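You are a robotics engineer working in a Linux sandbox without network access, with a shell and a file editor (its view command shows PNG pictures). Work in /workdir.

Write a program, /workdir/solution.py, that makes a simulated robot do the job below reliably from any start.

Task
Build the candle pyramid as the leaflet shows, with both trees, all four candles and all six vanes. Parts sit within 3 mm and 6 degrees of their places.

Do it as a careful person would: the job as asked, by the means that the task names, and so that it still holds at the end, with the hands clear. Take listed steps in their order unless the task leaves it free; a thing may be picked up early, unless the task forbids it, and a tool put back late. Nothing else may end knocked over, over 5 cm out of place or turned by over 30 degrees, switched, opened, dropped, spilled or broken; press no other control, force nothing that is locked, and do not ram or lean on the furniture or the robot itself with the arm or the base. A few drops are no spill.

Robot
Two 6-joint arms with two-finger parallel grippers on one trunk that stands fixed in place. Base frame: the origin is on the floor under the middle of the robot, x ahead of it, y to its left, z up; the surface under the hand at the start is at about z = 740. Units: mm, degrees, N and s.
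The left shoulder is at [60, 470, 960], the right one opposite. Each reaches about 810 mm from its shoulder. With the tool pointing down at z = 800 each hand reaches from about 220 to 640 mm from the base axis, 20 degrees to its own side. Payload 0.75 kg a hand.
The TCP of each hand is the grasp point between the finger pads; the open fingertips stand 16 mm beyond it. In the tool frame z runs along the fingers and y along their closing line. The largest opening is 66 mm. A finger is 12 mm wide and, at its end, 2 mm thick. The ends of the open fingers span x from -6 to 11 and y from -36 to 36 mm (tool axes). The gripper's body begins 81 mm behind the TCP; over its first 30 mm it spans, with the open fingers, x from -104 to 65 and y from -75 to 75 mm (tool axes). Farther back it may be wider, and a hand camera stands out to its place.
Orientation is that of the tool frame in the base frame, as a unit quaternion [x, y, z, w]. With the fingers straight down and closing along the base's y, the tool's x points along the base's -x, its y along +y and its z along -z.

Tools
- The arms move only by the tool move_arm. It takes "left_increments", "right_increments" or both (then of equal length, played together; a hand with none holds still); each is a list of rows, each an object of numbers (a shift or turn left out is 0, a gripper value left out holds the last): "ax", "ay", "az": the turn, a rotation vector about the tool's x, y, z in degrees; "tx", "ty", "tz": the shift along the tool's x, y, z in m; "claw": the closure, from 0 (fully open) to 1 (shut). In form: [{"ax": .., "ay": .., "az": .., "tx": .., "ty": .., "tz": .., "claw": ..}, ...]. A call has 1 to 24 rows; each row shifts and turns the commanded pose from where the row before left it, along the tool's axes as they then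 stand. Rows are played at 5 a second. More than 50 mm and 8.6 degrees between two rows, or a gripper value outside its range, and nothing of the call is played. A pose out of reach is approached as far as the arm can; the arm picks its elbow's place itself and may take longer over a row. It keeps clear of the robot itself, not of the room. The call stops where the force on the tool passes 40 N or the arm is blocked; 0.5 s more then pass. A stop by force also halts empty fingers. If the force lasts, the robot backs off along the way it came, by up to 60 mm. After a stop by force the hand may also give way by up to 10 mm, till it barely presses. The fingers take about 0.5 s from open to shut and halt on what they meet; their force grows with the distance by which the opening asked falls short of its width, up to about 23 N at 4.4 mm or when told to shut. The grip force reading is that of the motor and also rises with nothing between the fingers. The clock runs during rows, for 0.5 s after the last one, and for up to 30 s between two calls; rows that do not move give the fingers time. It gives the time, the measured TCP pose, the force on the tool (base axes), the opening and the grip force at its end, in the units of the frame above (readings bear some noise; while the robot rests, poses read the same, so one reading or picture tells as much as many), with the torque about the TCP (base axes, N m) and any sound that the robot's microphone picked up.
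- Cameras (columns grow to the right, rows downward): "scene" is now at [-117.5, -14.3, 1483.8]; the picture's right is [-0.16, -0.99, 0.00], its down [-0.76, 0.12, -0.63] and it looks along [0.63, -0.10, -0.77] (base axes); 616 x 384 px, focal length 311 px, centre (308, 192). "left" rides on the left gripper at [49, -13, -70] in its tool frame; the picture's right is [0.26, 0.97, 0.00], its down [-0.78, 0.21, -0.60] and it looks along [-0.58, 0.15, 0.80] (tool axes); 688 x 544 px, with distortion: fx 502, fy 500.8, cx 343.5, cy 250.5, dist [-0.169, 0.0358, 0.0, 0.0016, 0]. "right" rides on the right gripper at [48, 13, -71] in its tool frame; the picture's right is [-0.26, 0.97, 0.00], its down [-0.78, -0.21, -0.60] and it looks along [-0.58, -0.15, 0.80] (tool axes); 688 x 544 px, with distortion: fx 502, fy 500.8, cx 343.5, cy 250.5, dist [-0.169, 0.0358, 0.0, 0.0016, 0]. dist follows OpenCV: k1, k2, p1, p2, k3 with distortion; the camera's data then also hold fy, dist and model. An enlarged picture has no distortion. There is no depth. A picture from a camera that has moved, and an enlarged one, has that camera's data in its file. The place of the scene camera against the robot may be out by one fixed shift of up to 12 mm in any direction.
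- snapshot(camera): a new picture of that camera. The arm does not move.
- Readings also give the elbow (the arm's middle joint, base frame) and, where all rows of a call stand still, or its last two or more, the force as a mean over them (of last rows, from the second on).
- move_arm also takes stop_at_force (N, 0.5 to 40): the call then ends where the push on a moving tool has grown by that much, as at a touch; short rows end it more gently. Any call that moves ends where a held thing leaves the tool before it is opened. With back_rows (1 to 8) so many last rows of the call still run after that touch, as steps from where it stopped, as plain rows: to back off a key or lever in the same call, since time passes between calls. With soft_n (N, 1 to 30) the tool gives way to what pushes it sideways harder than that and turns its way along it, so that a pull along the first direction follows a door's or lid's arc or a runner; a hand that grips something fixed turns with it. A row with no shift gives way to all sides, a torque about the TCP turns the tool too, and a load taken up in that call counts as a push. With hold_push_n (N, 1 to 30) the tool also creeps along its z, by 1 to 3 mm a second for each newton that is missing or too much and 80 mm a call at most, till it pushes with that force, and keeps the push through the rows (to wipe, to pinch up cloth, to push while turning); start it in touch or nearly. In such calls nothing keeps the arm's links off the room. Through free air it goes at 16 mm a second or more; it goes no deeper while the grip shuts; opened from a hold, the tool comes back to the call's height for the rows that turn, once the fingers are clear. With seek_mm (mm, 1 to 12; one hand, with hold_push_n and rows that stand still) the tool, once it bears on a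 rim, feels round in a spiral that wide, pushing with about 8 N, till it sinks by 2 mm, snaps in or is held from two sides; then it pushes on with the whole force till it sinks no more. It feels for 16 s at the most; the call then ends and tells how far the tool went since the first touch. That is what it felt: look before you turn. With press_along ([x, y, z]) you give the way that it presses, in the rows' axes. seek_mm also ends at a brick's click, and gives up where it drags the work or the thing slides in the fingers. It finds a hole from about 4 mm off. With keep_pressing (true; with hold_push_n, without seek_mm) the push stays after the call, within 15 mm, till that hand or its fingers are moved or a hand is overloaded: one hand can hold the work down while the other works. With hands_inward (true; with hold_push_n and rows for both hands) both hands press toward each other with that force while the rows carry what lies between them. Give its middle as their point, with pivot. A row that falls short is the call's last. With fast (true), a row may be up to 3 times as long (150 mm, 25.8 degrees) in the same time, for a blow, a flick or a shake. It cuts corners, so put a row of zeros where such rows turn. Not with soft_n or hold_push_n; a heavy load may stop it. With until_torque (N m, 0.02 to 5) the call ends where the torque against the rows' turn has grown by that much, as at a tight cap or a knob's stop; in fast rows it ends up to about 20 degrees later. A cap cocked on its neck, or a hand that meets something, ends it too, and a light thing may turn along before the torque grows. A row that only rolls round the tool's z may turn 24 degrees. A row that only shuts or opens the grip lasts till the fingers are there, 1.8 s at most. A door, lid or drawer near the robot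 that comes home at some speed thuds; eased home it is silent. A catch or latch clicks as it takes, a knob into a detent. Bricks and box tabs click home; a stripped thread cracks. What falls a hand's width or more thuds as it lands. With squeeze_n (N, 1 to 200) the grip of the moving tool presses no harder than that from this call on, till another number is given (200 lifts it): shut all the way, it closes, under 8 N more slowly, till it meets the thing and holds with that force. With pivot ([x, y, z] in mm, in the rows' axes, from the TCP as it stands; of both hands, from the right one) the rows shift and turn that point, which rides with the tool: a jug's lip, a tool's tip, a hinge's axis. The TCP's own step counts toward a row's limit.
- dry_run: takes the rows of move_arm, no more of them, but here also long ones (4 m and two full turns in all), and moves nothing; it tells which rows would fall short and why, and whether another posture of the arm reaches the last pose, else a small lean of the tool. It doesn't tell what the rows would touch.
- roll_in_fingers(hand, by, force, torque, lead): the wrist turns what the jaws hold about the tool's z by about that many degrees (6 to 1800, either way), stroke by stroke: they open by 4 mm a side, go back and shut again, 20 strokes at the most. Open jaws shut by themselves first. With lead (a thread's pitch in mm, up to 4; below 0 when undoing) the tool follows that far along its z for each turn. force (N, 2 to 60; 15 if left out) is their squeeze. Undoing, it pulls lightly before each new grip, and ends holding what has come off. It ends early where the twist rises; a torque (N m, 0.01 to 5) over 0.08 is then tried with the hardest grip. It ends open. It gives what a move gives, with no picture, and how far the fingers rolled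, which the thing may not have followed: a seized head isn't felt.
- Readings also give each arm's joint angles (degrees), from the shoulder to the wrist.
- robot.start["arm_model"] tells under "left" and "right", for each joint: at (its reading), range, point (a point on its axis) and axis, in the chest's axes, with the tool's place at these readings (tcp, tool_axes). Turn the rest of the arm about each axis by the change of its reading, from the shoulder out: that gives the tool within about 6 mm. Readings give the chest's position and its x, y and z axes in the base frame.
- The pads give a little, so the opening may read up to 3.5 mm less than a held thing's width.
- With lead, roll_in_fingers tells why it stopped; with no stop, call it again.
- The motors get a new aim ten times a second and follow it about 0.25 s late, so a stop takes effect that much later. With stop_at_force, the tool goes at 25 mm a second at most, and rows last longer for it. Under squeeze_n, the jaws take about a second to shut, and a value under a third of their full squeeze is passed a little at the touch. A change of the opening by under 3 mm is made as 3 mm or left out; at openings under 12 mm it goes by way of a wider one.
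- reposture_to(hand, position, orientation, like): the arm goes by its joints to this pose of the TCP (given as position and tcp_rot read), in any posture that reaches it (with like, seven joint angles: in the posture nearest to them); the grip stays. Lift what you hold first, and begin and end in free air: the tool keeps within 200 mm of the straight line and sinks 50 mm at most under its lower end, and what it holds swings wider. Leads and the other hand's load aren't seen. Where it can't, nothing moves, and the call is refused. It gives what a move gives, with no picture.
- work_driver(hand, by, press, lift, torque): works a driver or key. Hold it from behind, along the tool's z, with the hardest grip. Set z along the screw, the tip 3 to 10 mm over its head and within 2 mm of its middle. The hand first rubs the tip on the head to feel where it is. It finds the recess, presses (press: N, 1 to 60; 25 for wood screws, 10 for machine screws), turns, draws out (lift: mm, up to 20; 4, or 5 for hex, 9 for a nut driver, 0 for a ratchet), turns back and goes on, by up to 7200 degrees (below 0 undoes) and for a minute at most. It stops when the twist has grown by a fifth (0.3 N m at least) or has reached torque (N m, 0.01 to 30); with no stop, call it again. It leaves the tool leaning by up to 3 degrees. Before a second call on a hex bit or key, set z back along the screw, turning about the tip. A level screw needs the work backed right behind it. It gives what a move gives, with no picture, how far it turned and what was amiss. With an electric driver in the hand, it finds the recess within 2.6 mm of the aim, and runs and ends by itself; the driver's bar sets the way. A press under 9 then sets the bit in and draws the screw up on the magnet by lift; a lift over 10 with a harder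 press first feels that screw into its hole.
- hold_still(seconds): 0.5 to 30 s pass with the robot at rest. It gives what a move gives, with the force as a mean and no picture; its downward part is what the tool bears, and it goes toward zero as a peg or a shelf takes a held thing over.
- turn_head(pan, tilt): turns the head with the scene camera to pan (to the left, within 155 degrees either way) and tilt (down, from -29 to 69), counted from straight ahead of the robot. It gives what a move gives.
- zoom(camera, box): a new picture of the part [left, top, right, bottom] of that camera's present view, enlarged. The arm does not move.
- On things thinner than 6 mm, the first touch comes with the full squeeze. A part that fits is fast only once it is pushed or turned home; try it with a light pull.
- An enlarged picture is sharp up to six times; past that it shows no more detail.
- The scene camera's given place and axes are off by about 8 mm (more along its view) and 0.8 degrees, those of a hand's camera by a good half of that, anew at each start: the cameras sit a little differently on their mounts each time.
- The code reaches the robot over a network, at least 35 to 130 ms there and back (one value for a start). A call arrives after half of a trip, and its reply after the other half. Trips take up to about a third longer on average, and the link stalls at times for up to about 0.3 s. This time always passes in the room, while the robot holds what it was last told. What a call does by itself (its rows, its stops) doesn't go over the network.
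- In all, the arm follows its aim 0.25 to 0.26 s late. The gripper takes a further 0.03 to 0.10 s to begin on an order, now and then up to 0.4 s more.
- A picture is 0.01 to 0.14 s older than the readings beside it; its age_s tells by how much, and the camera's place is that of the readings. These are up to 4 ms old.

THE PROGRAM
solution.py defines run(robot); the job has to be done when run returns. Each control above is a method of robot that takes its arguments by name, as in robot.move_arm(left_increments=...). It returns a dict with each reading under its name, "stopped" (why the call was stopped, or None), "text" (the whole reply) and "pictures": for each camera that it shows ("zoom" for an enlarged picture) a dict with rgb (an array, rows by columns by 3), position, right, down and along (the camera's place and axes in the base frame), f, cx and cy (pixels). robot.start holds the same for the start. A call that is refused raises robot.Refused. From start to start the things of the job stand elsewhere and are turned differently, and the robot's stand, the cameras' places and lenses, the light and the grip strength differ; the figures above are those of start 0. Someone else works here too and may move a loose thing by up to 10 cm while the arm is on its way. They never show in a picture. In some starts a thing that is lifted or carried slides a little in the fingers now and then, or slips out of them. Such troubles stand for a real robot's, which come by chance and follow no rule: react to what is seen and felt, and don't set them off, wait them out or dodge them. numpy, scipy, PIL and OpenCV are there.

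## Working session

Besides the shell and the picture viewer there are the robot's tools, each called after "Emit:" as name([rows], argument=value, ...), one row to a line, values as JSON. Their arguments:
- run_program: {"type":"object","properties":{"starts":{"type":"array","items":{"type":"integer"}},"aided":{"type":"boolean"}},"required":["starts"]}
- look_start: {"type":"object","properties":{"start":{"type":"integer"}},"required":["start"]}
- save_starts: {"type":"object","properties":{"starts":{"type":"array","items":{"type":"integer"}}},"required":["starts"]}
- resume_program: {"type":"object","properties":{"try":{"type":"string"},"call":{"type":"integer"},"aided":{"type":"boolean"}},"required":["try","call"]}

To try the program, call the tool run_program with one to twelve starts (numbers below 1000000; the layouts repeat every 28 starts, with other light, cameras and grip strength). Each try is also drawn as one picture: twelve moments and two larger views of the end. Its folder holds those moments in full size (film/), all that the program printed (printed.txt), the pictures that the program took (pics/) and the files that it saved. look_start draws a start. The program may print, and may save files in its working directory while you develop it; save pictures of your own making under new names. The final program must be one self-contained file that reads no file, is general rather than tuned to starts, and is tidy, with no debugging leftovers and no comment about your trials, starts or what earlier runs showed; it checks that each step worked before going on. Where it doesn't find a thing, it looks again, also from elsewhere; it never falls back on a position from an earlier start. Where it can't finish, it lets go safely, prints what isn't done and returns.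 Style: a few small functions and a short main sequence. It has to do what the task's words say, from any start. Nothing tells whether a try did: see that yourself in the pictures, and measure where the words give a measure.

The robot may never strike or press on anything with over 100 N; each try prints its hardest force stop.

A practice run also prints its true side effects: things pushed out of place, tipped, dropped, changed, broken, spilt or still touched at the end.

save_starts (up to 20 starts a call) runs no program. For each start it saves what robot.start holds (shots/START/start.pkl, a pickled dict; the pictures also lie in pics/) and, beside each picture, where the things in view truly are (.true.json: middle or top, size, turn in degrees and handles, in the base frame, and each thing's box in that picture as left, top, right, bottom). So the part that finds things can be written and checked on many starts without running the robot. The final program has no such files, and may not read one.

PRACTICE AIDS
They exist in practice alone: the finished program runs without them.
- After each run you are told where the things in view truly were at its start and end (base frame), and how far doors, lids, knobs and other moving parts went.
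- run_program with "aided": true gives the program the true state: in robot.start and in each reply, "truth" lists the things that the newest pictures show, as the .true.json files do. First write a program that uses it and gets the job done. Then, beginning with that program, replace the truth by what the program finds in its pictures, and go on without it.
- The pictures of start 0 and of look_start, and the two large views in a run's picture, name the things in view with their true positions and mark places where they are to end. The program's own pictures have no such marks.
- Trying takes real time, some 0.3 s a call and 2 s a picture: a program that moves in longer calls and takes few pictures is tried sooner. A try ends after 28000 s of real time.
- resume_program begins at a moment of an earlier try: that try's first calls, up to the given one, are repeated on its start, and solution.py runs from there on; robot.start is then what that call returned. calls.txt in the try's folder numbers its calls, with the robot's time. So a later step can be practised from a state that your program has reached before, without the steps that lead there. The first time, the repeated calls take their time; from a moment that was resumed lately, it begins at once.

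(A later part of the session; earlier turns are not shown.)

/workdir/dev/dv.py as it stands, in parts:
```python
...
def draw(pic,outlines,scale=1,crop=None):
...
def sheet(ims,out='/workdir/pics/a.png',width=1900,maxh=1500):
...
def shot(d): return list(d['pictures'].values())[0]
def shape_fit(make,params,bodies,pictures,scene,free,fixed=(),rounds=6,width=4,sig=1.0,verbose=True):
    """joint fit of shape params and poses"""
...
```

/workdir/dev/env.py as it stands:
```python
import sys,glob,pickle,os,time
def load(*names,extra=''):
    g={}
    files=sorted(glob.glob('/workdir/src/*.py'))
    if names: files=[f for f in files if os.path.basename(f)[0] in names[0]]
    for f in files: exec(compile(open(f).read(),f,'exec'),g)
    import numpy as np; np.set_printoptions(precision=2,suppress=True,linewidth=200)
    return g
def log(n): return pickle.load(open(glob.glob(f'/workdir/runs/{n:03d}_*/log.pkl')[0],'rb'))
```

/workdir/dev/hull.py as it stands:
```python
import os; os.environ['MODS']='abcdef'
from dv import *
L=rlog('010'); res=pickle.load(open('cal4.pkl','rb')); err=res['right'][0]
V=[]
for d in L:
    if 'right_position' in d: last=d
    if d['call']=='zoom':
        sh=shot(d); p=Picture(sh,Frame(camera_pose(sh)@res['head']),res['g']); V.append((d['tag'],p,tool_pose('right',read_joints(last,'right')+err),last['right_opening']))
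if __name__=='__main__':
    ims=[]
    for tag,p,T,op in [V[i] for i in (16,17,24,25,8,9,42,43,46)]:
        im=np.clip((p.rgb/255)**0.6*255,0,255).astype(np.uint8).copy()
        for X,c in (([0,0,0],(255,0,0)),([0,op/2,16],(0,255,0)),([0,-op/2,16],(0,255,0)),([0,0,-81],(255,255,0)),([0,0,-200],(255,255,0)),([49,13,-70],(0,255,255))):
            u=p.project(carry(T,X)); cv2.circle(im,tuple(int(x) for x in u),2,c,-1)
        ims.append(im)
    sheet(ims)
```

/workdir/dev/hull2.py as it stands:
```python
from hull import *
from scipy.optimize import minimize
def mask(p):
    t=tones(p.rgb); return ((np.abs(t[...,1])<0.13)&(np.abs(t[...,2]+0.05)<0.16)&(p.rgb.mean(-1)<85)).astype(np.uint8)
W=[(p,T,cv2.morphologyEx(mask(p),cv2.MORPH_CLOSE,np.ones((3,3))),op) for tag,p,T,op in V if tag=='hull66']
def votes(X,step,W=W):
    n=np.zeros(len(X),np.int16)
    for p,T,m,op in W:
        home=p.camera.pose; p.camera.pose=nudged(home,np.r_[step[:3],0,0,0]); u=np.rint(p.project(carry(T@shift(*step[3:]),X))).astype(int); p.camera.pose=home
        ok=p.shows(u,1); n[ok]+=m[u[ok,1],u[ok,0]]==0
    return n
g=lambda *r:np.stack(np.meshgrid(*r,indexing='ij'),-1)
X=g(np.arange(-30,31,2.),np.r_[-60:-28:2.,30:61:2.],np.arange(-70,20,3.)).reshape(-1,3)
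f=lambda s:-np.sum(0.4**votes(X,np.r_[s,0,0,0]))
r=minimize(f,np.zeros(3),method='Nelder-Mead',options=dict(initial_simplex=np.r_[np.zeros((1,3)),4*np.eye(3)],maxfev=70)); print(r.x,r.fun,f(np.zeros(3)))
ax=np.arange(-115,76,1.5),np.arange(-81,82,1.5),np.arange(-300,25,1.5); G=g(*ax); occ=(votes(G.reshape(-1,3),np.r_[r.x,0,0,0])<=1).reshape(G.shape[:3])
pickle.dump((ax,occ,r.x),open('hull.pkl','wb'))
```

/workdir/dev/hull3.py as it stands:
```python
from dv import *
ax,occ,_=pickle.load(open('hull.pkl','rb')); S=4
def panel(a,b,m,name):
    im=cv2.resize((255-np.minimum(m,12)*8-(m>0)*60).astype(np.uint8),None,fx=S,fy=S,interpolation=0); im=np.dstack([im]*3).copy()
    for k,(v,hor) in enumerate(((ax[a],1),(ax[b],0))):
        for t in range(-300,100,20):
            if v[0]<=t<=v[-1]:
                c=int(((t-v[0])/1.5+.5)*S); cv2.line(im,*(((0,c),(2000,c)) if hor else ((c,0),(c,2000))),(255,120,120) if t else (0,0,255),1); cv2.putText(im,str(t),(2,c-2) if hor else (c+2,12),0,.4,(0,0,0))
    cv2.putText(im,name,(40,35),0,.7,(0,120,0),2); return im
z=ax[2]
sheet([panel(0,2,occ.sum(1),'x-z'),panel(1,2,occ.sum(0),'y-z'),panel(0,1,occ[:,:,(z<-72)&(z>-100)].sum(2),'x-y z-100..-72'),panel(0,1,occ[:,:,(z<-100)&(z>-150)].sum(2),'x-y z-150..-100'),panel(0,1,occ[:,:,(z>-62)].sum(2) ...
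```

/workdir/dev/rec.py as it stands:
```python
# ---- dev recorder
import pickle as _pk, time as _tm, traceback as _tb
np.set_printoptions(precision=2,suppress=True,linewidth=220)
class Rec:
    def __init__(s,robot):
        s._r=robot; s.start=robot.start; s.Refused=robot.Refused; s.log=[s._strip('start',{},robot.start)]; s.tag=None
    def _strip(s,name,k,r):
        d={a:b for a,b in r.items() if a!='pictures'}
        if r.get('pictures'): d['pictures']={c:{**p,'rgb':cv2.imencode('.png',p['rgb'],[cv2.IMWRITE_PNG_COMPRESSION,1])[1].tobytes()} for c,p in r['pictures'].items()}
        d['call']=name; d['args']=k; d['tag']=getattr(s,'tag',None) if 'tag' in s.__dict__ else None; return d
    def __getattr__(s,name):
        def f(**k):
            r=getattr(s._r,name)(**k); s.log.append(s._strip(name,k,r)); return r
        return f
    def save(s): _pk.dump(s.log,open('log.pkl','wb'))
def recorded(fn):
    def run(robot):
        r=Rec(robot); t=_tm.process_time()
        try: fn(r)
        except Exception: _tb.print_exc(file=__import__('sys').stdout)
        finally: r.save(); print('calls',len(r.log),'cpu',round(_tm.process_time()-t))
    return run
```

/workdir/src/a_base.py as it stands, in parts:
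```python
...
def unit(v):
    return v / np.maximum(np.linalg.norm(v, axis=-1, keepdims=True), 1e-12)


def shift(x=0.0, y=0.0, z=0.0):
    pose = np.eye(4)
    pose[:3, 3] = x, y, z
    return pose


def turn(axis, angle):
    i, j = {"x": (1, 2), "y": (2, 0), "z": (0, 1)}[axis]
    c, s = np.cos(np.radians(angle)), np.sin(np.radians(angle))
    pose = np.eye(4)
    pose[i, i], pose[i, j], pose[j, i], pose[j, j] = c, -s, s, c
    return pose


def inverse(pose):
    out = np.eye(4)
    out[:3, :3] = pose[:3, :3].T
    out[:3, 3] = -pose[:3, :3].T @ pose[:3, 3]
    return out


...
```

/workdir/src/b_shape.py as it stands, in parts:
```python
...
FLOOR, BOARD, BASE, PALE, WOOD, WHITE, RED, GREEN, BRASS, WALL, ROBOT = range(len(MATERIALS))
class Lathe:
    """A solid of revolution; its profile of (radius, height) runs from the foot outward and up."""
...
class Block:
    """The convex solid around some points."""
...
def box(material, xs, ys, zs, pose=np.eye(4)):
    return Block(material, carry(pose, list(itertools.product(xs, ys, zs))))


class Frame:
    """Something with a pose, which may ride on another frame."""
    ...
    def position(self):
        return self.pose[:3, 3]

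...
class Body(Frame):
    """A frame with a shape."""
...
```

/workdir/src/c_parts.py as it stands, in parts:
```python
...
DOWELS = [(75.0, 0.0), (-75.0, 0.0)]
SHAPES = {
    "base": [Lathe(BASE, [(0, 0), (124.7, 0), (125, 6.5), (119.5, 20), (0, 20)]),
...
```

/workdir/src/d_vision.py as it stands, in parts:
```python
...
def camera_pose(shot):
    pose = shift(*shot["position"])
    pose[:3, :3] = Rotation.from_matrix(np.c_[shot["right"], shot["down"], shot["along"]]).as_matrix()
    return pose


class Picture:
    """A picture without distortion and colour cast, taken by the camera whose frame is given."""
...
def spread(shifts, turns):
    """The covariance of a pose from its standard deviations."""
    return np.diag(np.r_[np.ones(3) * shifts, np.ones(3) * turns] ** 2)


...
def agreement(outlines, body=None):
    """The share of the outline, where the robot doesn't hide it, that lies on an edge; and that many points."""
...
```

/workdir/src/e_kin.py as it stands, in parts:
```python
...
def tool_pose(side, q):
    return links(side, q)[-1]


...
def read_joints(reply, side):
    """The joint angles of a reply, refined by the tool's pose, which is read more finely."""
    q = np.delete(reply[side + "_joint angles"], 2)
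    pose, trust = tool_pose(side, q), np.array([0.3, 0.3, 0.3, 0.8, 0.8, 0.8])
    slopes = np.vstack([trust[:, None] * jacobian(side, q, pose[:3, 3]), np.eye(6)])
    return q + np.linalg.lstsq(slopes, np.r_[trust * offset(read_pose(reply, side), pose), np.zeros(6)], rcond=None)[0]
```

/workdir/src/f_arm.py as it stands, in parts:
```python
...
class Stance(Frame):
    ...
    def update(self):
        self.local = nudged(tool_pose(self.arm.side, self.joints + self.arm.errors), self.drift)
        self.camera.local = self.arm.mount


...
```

View /workdir/pics/a.png

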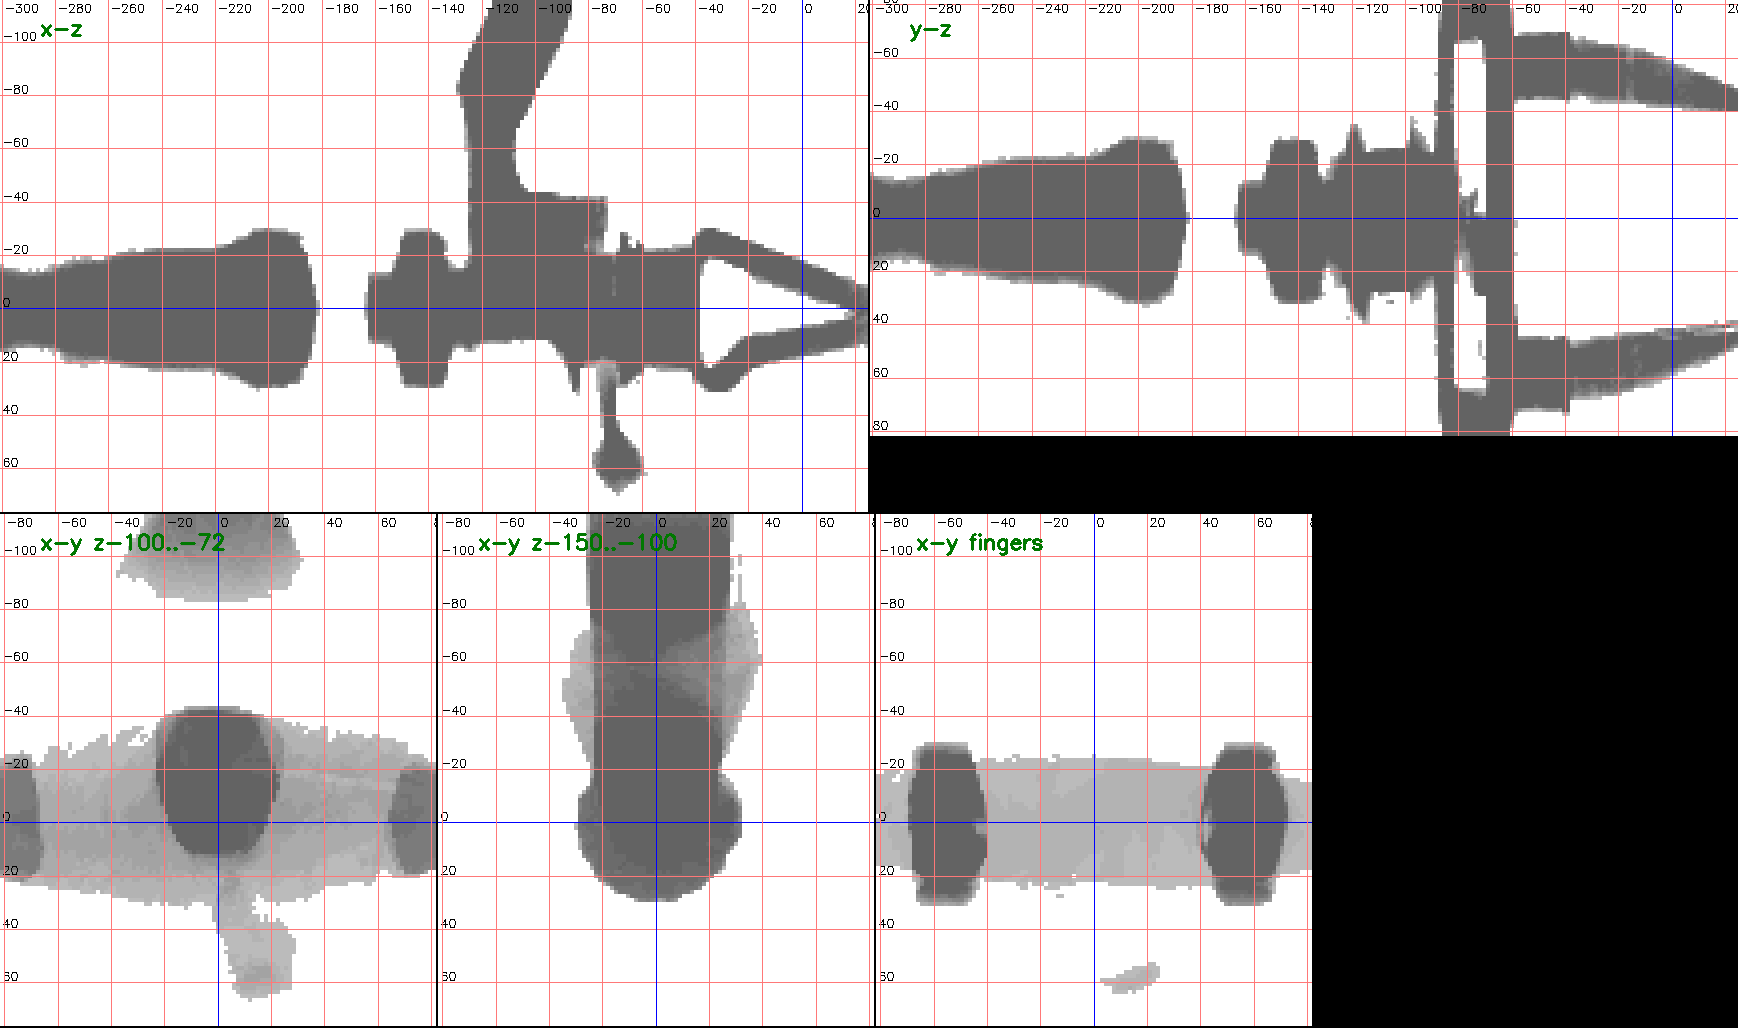

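```bash
cd /workdir/dev && python - <<'E'
s=open('hull2.py').read()
a=s.index('f=lambda s:'); b=s.index('ax=np.arange')
s=s[:a]+'''p,T=W[16][:2]; view=unit(T[:3,3]-p.camera.position); lat=unit(np.cross(view,T[:3,2]))
ts=np.arange(-8,8,.5); sc=[np.sum(0.4**votes(X,np.r_[t*lat,0,0,0])) for t in ts]; t=ts[np.argmax(sc)]; print(t)
class r: x=t*lat
'''+s[b:].replace('np.arange(-115,76,1.5)','np.arange(-135,76,1.5)').replace('np.arange(-300,25,1.5)','np.arange(-220,25,1.5)')
s+='''
ax=np.arange(-36,37,.5),np.arange(24,72,.5),np.arange(-80,22,.5); G=g(*ax); o2=(votes(G.reshape(-1,3),np.r_[r.x,0,0,0])<=1).reshape(G.shape[:3])
for k in list(range(len(ax[2])-1,len(ax[2])-30,-2))+list(range(len(ax[2])-31,0,-10)):
    i,j=np.nonzero(o2[:,:,k])
    if len(i): print(ax[2][k],'x',ax[0][i.min()],ax[0][i.max()],'y',ax[1][j.min()],ax[1][j.max()], 'gap',[ax[0][x] for x in np.flatnonzero(np.diff(o2[:,:,k].any(1).astype(int)))][1:-1])
'''
open('hull2.py','w').write(s)
E
python hull2.py; python hull3.py
```

```text
4.0
13.5 x 1.5 6.5 y 34.0 36.5 gap [np.float64(2.0), np.float64(3.0), np.float64(3.5), np.float64(5.0)]
12.5 x 0.5 6.0 y 33.5 37.0 gap [np.float64(0.5), np.float64(1.0)]
11.5 x -1.5 4.5 y 33.5 37.0 gap [np.float64(-1.5), np.float64(-0.5)]
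10.5 x -1.0 7.0 y 33.5 37.5 gap [np.float64(-0.5), np.float64(0.5)]
9.5 x -1.0 7.0 y 33.5 38.0 gap []
8.5 x -3.0 9.0 y 33.0 39.0 gap []
7.5 x -3.5 9.0 y 33.0 39.0 gap []
6.5 x -4.0 9.0 y 33.0 39.5 gap []
1.5 x -6.5 11.0 y 33.5 42.5 gap []
-3.5 x -9.0 12.0 y 34.5 44.5 gap []
-8.5 x -11.0 13.0 y 34.5 47.0 gap [np.float64(0.0), np.float64(3.5)]
-13.5 x -12.5 14.0 y 35.5 48.5 gap [np.float64(-2.5), np.float64(4.5)]
-18.5 x -14.5 15.5 y 36.0 51.0 gap [np.float64(-4.5), np.float64(5.5)]
-23.5 x -16.0 16.5 y 36.0 53.5 gap [np.float64(-6.5), np.float64(6.0)]
-28.5 x -18.0 17.0 y 37.5 56.0 gap [np.float64(-9.0), np.float64(7.0)]
-33.5 x -21.0 18.5 y 37.5 56.5 gap [np.float64(-10.5), np.float64(7.5)]
-38.5 x -22.5 21.0 y 38.0 58.5 gap [np.float64(-12.0), np.float64(8.0)]
-43.5 x -24.0 25.5 y 38.5 58.5 gap [np.float64(-14.0), np.float64(11.5)]
-48.5 x -26.0 27.5 y 39.5 60.0 gap [np.float64(-16.5), np.float64(16.5)]
-53.5 x -25.5 25.0 y 41.0 60.0 gap [np.float64(-16.0), np.float64(-13.5), np.float64(-13.0), np.float64(17.0)]
-58.5 x -20.5 20.0 y 39.0 63.5 gap []
-63.5 x -19.0 20.0 y 39.5 63.5 gap []
-68.5 x -19.5 20.5 y 39.0 63.5 gap []
-73.5 x -20.0 20.0 y 24.0 69.0 gap []
-78.5 x -14.5 22.0 y 24.0 71.5 gap []
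```

View /workdir/pics/a.png

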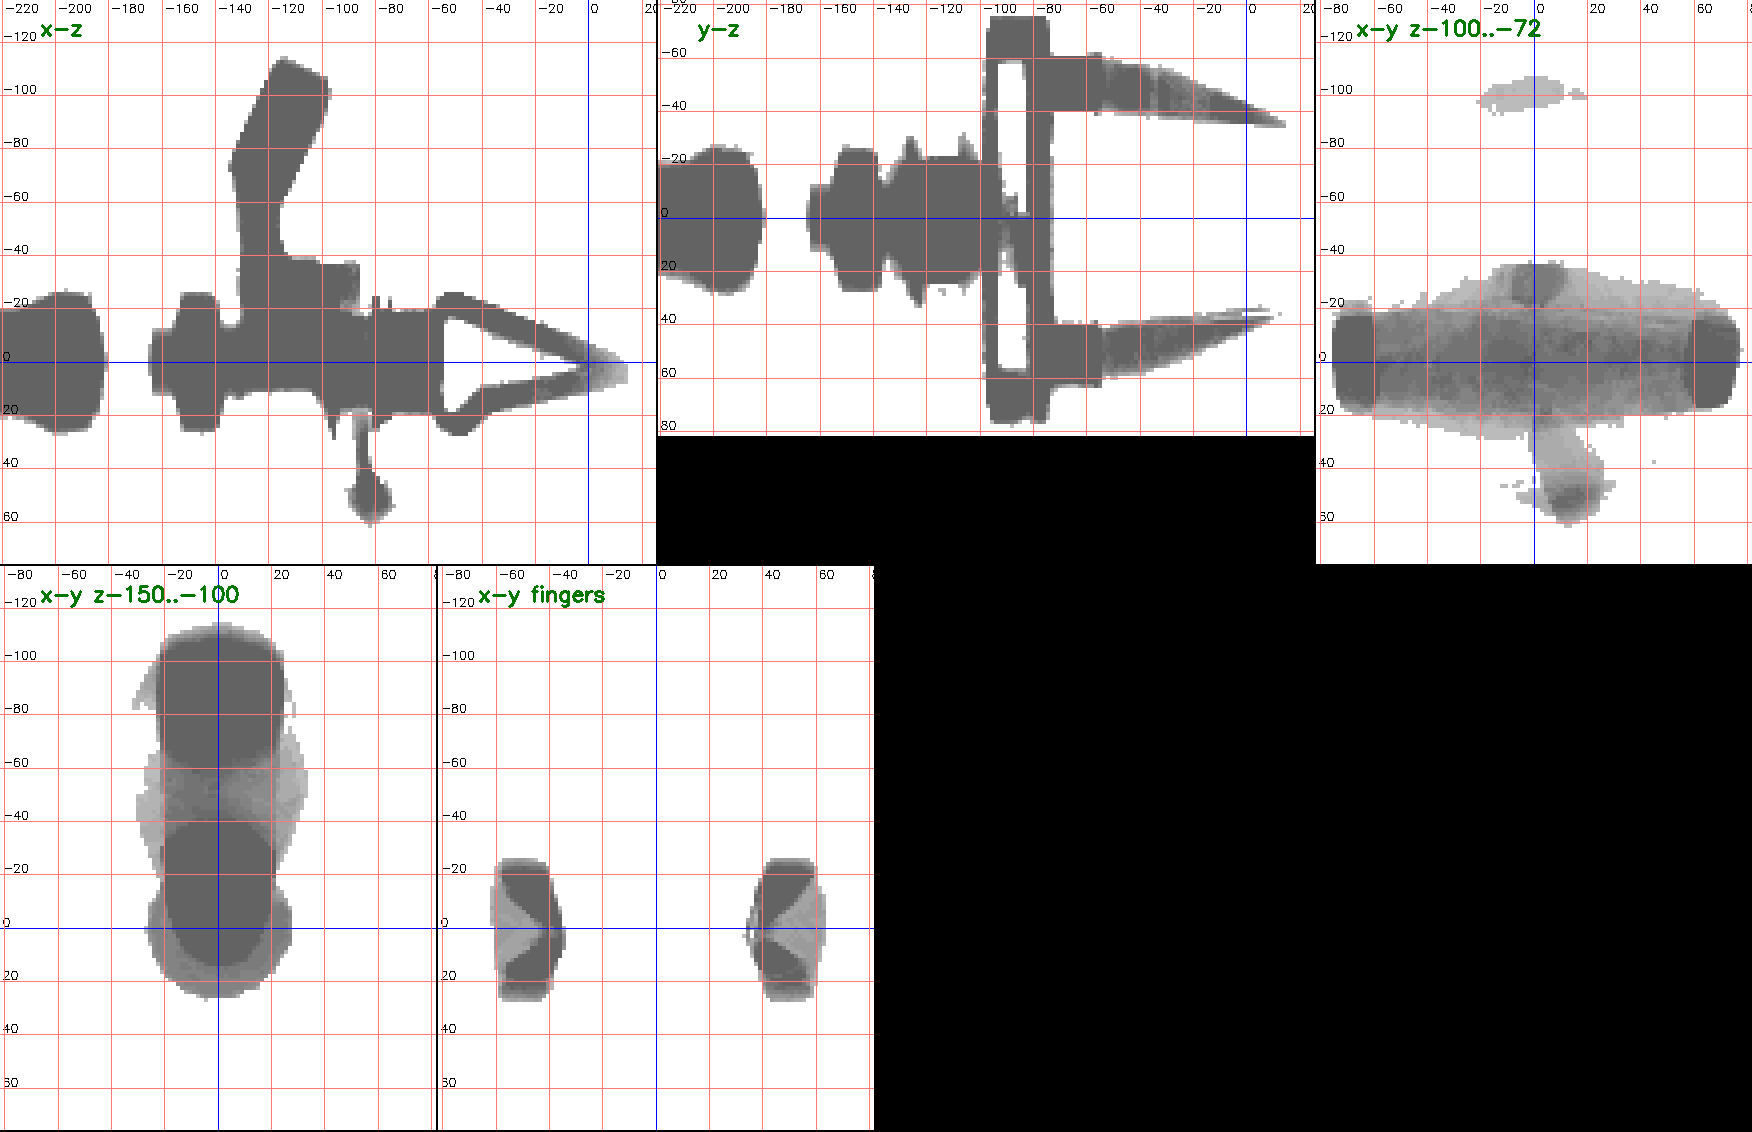

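```bash
cd /workdir && python - <<'E'
p='/workdir/src/c_parts.py'; s=open(p).read()
a=s.index('    "palm"')
s=s[:a]+'''    "palm": [box(ROBOT, (-20, 20), (-75, 75), (-99, -73)), box(ROBOT, (-40, 24), (-28, 28), (-200, -86)),
             Block(ROBOT, [(x, y, z) for x, z in ((-40, -115), (-40, -133), (-75, -136), (-115, -116), (-104, -95))
                           for y in (-25, 25)])],
    "left finger": finger(1),
    "right finger": finger(-1),
}
'''
s=s.replace('SHAPES = {','''

def finger(side):
    sections = [(15.5, 1, 6, 0, 2), (-24, -16.5, 17, 3, 21), (-50, -27, 27, 6, 27), (-73, -20, 20, 6, 30)]
    return [Block(ROBOT, [(x, side * y, z) for z, *spans in sections for x in spans[:2] for y in spans[2:]])]


SHAPES = {''')
open(p,'w').write(s)
E
cat > dev/sf.py <<'E'
import os; os.environ['MODS']='abcdef'
from dv import *
import inspect
L=log(7); res=pickle.load(open('/workdir/dev/cal4.pkl','rb'))
def pic(i,cams={}):
    j=i
    while 'zoom' in L[j]['pictures']: j-=1
    side=list(L[j]['pictures'])[0]
    if j not in cams: cams[j]=Frame(camera_pose(shot(L[j]))@res['head']) if side=='scene' else Frame(tool_pose(side,read_joints(L[j],side)+res[side][0])@res[side][1])
    return Picture(shot(L[i]),Frame(inverse(camera_pose(shot(L[j])))@camera_pose(shot(L[i])),cams[j]),res['g'] if side=='scene' else res[side][2])
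def go(make,poses,idx,fixed=(),cov=spread([1.5,1.5,.01],[.01,.01,3]),extra=(),show=None,out='a',sig=2.0,width=6,rounds=8):
    P={k:float(v.default) for k,v in inspect.signature(make).parameters.items()}
    Bs=[Body(make.__name__,make(),p) for p in poses]; pics=[pic(i) for i in idx]
    free={b:cov for b in Bs}; free.update({p.camera.parent:spread(.5,.1) if p.camera.position[2]<1400 else spread(3,.3) for p in pics})
    P,outs=shape_fit(make,P,Bs,pics,Bs+list(extra),free,fixed=fixed,sig=sig,width=width,rounds=rounds)
    print(make.__name__,[b.position for b in Bs],agreement(outs))
    return P,Bs,[draw(p,outs,crop=15) for p in pics if any(o.picture is p for o in outs)]
at=lambda x,y,z,yaw=0: shift(x,y,z)@turn('z',yaw)
E
cat > dev/s.py <<'E'
from sf import *
def turntable(R=52,h=6,rs=11,H=46,px=34,pr=3,ph=18):
    return [Lathe(WHITE,[(0,0),(R,0),(R,h),(0,h)]),Lathe(PALE,[(0,h),(rs,h),(rs,H),(0,H)]),*(Lathe(PALE,[(0,h),(pr,h),(pr,ph-1),(pr-1,ph),(0,ph)],(s*px,0)) for s in(1,-1))]
def post(r0=10,z1=22,r2=6.5,z2=27,r3=9,z3=32,r4=7.5,z4=38,r5=9.5,z5=55,r6=7,z6=73,z7=80,z8=100,rt=4,H=116):
    return [Lathe(WOOD,[(0,0),(r0,0),(r0,z1),(r2,z2),(r3,z3),(r4,z4),(r5,z5),(r6,z6),(r0,z7),(r0,z8),(rt,z8),(rt,H-1.2),(rt-1.2,H),(0,H)])]
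def shaft(r=6,z=104,rt=4.2,H=123):
    return [Lathe(PALE,[(0,22),(r,22),(r,z-1),(r-1,z),(rt,z),(rt,H-1.2),(rt-1.2,H),(0,H)])]
def candle(r=7,z=57,r2=2,z2=66):
    return [Lathe(RED,[(0,14),(r,14),(r,z),(r2,z2),(0,z2)])]
def tree(rt=10.5,zt=12,r1=14,z1=12,r1b=13,z1b=22,r2=12,z2=27,r2b=11,z2b=37,r3=9.5,z3=42,r3b=8.5,z3b=50,r4=1,H=64,n1=9,n2=7):
    return [Lathe(WOOD,[(0,0),(rt,0),(rt,z1),(0,z1)]),Lathe(GREEN,[(0,z1),(r1,z1),(r1b,z1b),(n1,z2),(r2,z2),(r2b,z2b),(n2,z3),(r3,z3),(r3b,z3b),(r4,H),(0,H)])]
def hub(R=29,h=22,k=9,z=43,k2=6,z2=49,H=51):
    return [Lathe(WOOD,[(0,0),(R,0),(R,h),(0,h)]),Lathe(RED,[(0,h),(k,h),(k,z),(k2,z2),(0,H)])]
I=[]
I+=go(turntable,[at(520,-340,748,96)],(20,30,19))[2][:2]
I+=go(post,[at(538,-462,748),at(536,-510,748)],(22,23))[2][:1]
I+=go(shaft,[at(533,-558,749)],(22,24))[2][:1]
I+=go(candle,[at(364,-526,748),at(368,-460,748)],(28,30))[2]
I+=go(tree,[at(293,-443,740)],(32,),fixed=('zt','n1','n2','H'))[2]
I+=go(hub,[at(443,-556,748)],(25,27),fixed=('H',))[2]
sheet(I)
E
cd dev; python s.py
```

```text
R=52.27(0.11)  h=5.28(0.52)  rs=11.07(0.03)  H=44.03(0.54)  px=34.15(0.08)  pr=3.03(0.03)  ph=17.30(0.50)
turntable [array([ 517.92, -341.06,  748.  ])] (np.float64(0.8943533697632058), np.int64(982))
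r0=9.56(0.04)  z1=21.10(0.48)  r2=7.36(0.22)  z2=25.72(0.53)  r3=9.29(0.12)  z3=30.28(0.36)  r4=7.17(0.10)  z4=35.58(0.52)  r5=9.08(0.09)  z5=52.64(0.74)  r6=7.10(0.09)  z6=69.39(0.44)  z7=75.63(0.40)  z8=100.14(0.42)  rt=4.01(0.03)  H=114.91(0.34)
post [array([ 536.47, -462.78,  748.  ]), array([ 533.98, -510.87,  748.  ])] (np.float64(0.7653374233128835), np.int64(499))
r=6.05(0.03)  z=103.59(0.33)  rt=4.03(0.03)  H=123.43(0.37)
shaft [array([ 531.64, -558.63,  749.  ])] (np.float64(0.9401197604790419), np.int64(314))
r=6.89(0.03)  z=62.29(0.29)  r2=2.32(0.36)  z2=68.30(0.47)
candle [array([ 364., -526.,  748.]), array([ 364.88, -461.1 ,  748.  ])] (np.float64(0.5435779816513762), np.int64(237))
rt=10.50(2.00)  r1=14.00(2.00)  z1=12.00(2.00)  r1b=13.00(2.00)  z1b=22.00(2.00)  r2=12.00(2.00)  z2=27.00(2.00)  r2b=11.00(2.00)  z2b=37.00(2.00)  r3=9.50(2.00)  z3=42.00(2.00)  r3b=8.50(2.00)  z3b=50.00(2.00)  r4=1.00(2.00)
tree [array([ 293., -443.,  740.])] (0.0, 0)
R=26.07(0.05)  h=27.16(0.12)  k=8.84(0.02)  z=45.65(0.24)  k2=6.43(0.15)  z2=50.16(0.19)
hub [array([ 438.88, -555.48,  748.  ])] (np.float64(0.5105590062111801), np.int64(411))
```

View /workdir/pics/a.png

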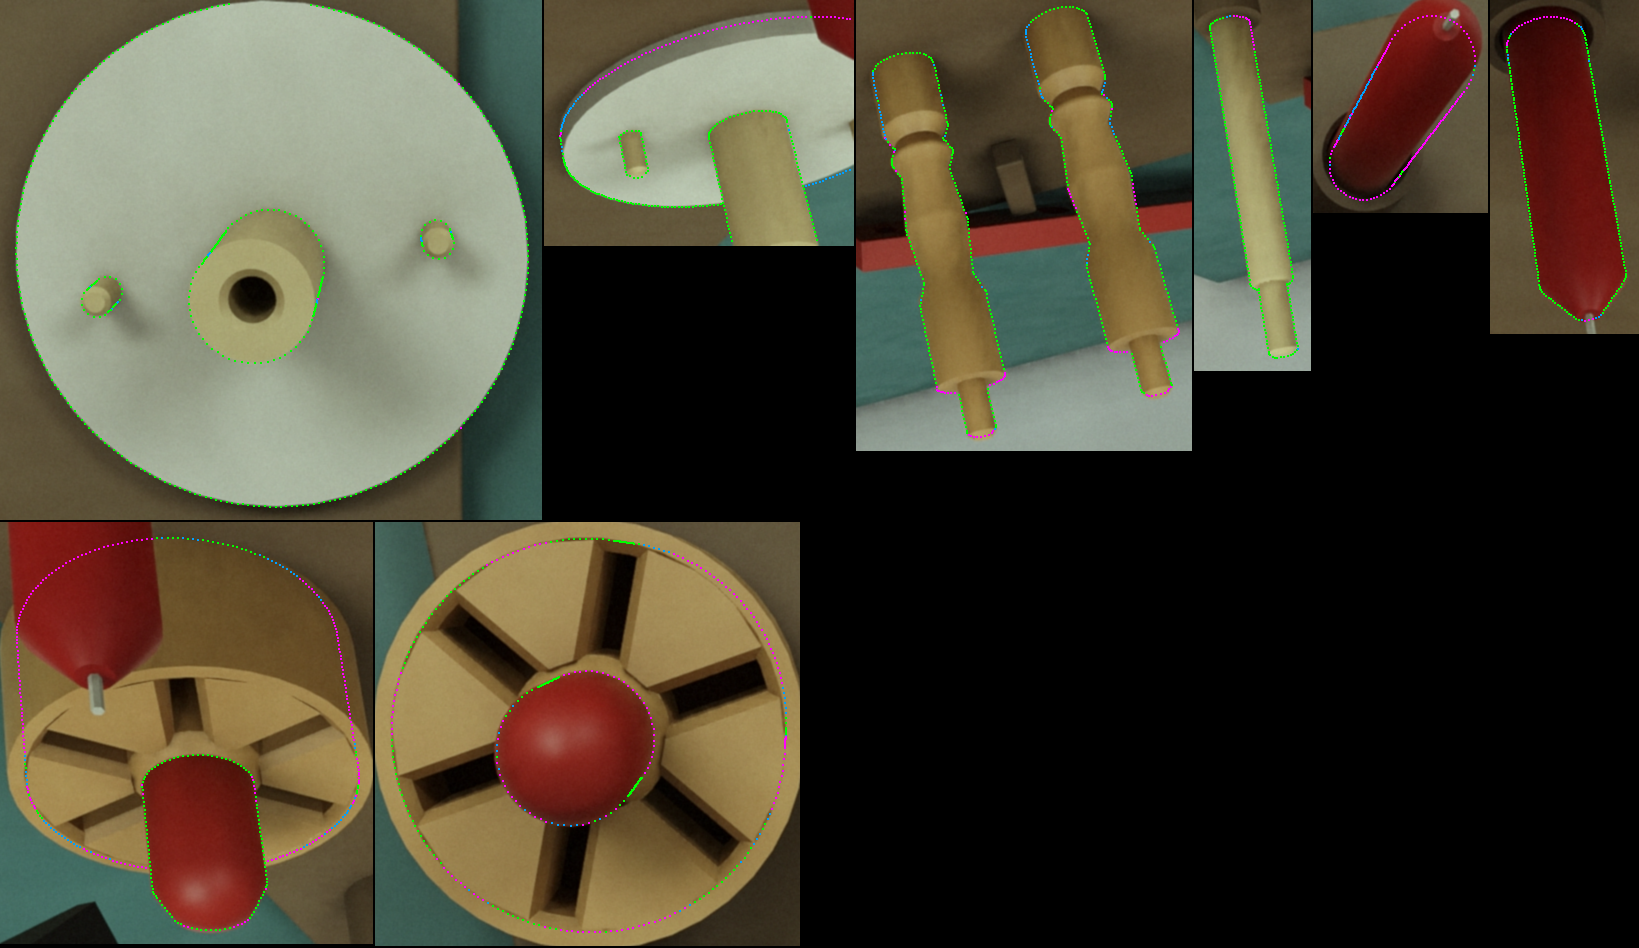

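```bash
cd /workdir && ls && wc -l src/* dev/*.py && cat build.sh
```

```text
build.sh
dev
pics
runs
shots
solution.py
src
start0
   75 src/a_base.py
  162 src/b_shape.py
   31 src/c_parts.py
  253 src/d_vision.py
   63 src/e_kin.py
  171 src/f_arm.py
   18 dev/cal1.py
   39 dev/cal2.py
   14 dev/cal3.py
   27 dev/cal4.py
   90 dev/dv.py
    9 dev/env.py
   24 dev/fit_base.py
   16 dev/hull.py
   23 dev/hull2.py
   11 dev/hull3.py
   97 dev/lib0.py
   15 dev/mont.py
   22 dev/rec.py
   21 dev/s.py
   18 dev/sf.py
   22 dev/t_arm.py
 1221 total
#!/bin/bash
# build.sh MODS [tail.py] : dev build; "build.sh final" : the deliverable
cd /workdir
if [ "$1" = final ]; then cat src/*.py > solution.py; else cat src/[$1]_*.py dev/rec.py $2 > solution.py; echo "run=recorded(run)" >> solution.py; fi
python -c "import ast;ast.parse(open('solution.py').read())" && wc -l solution.py
```

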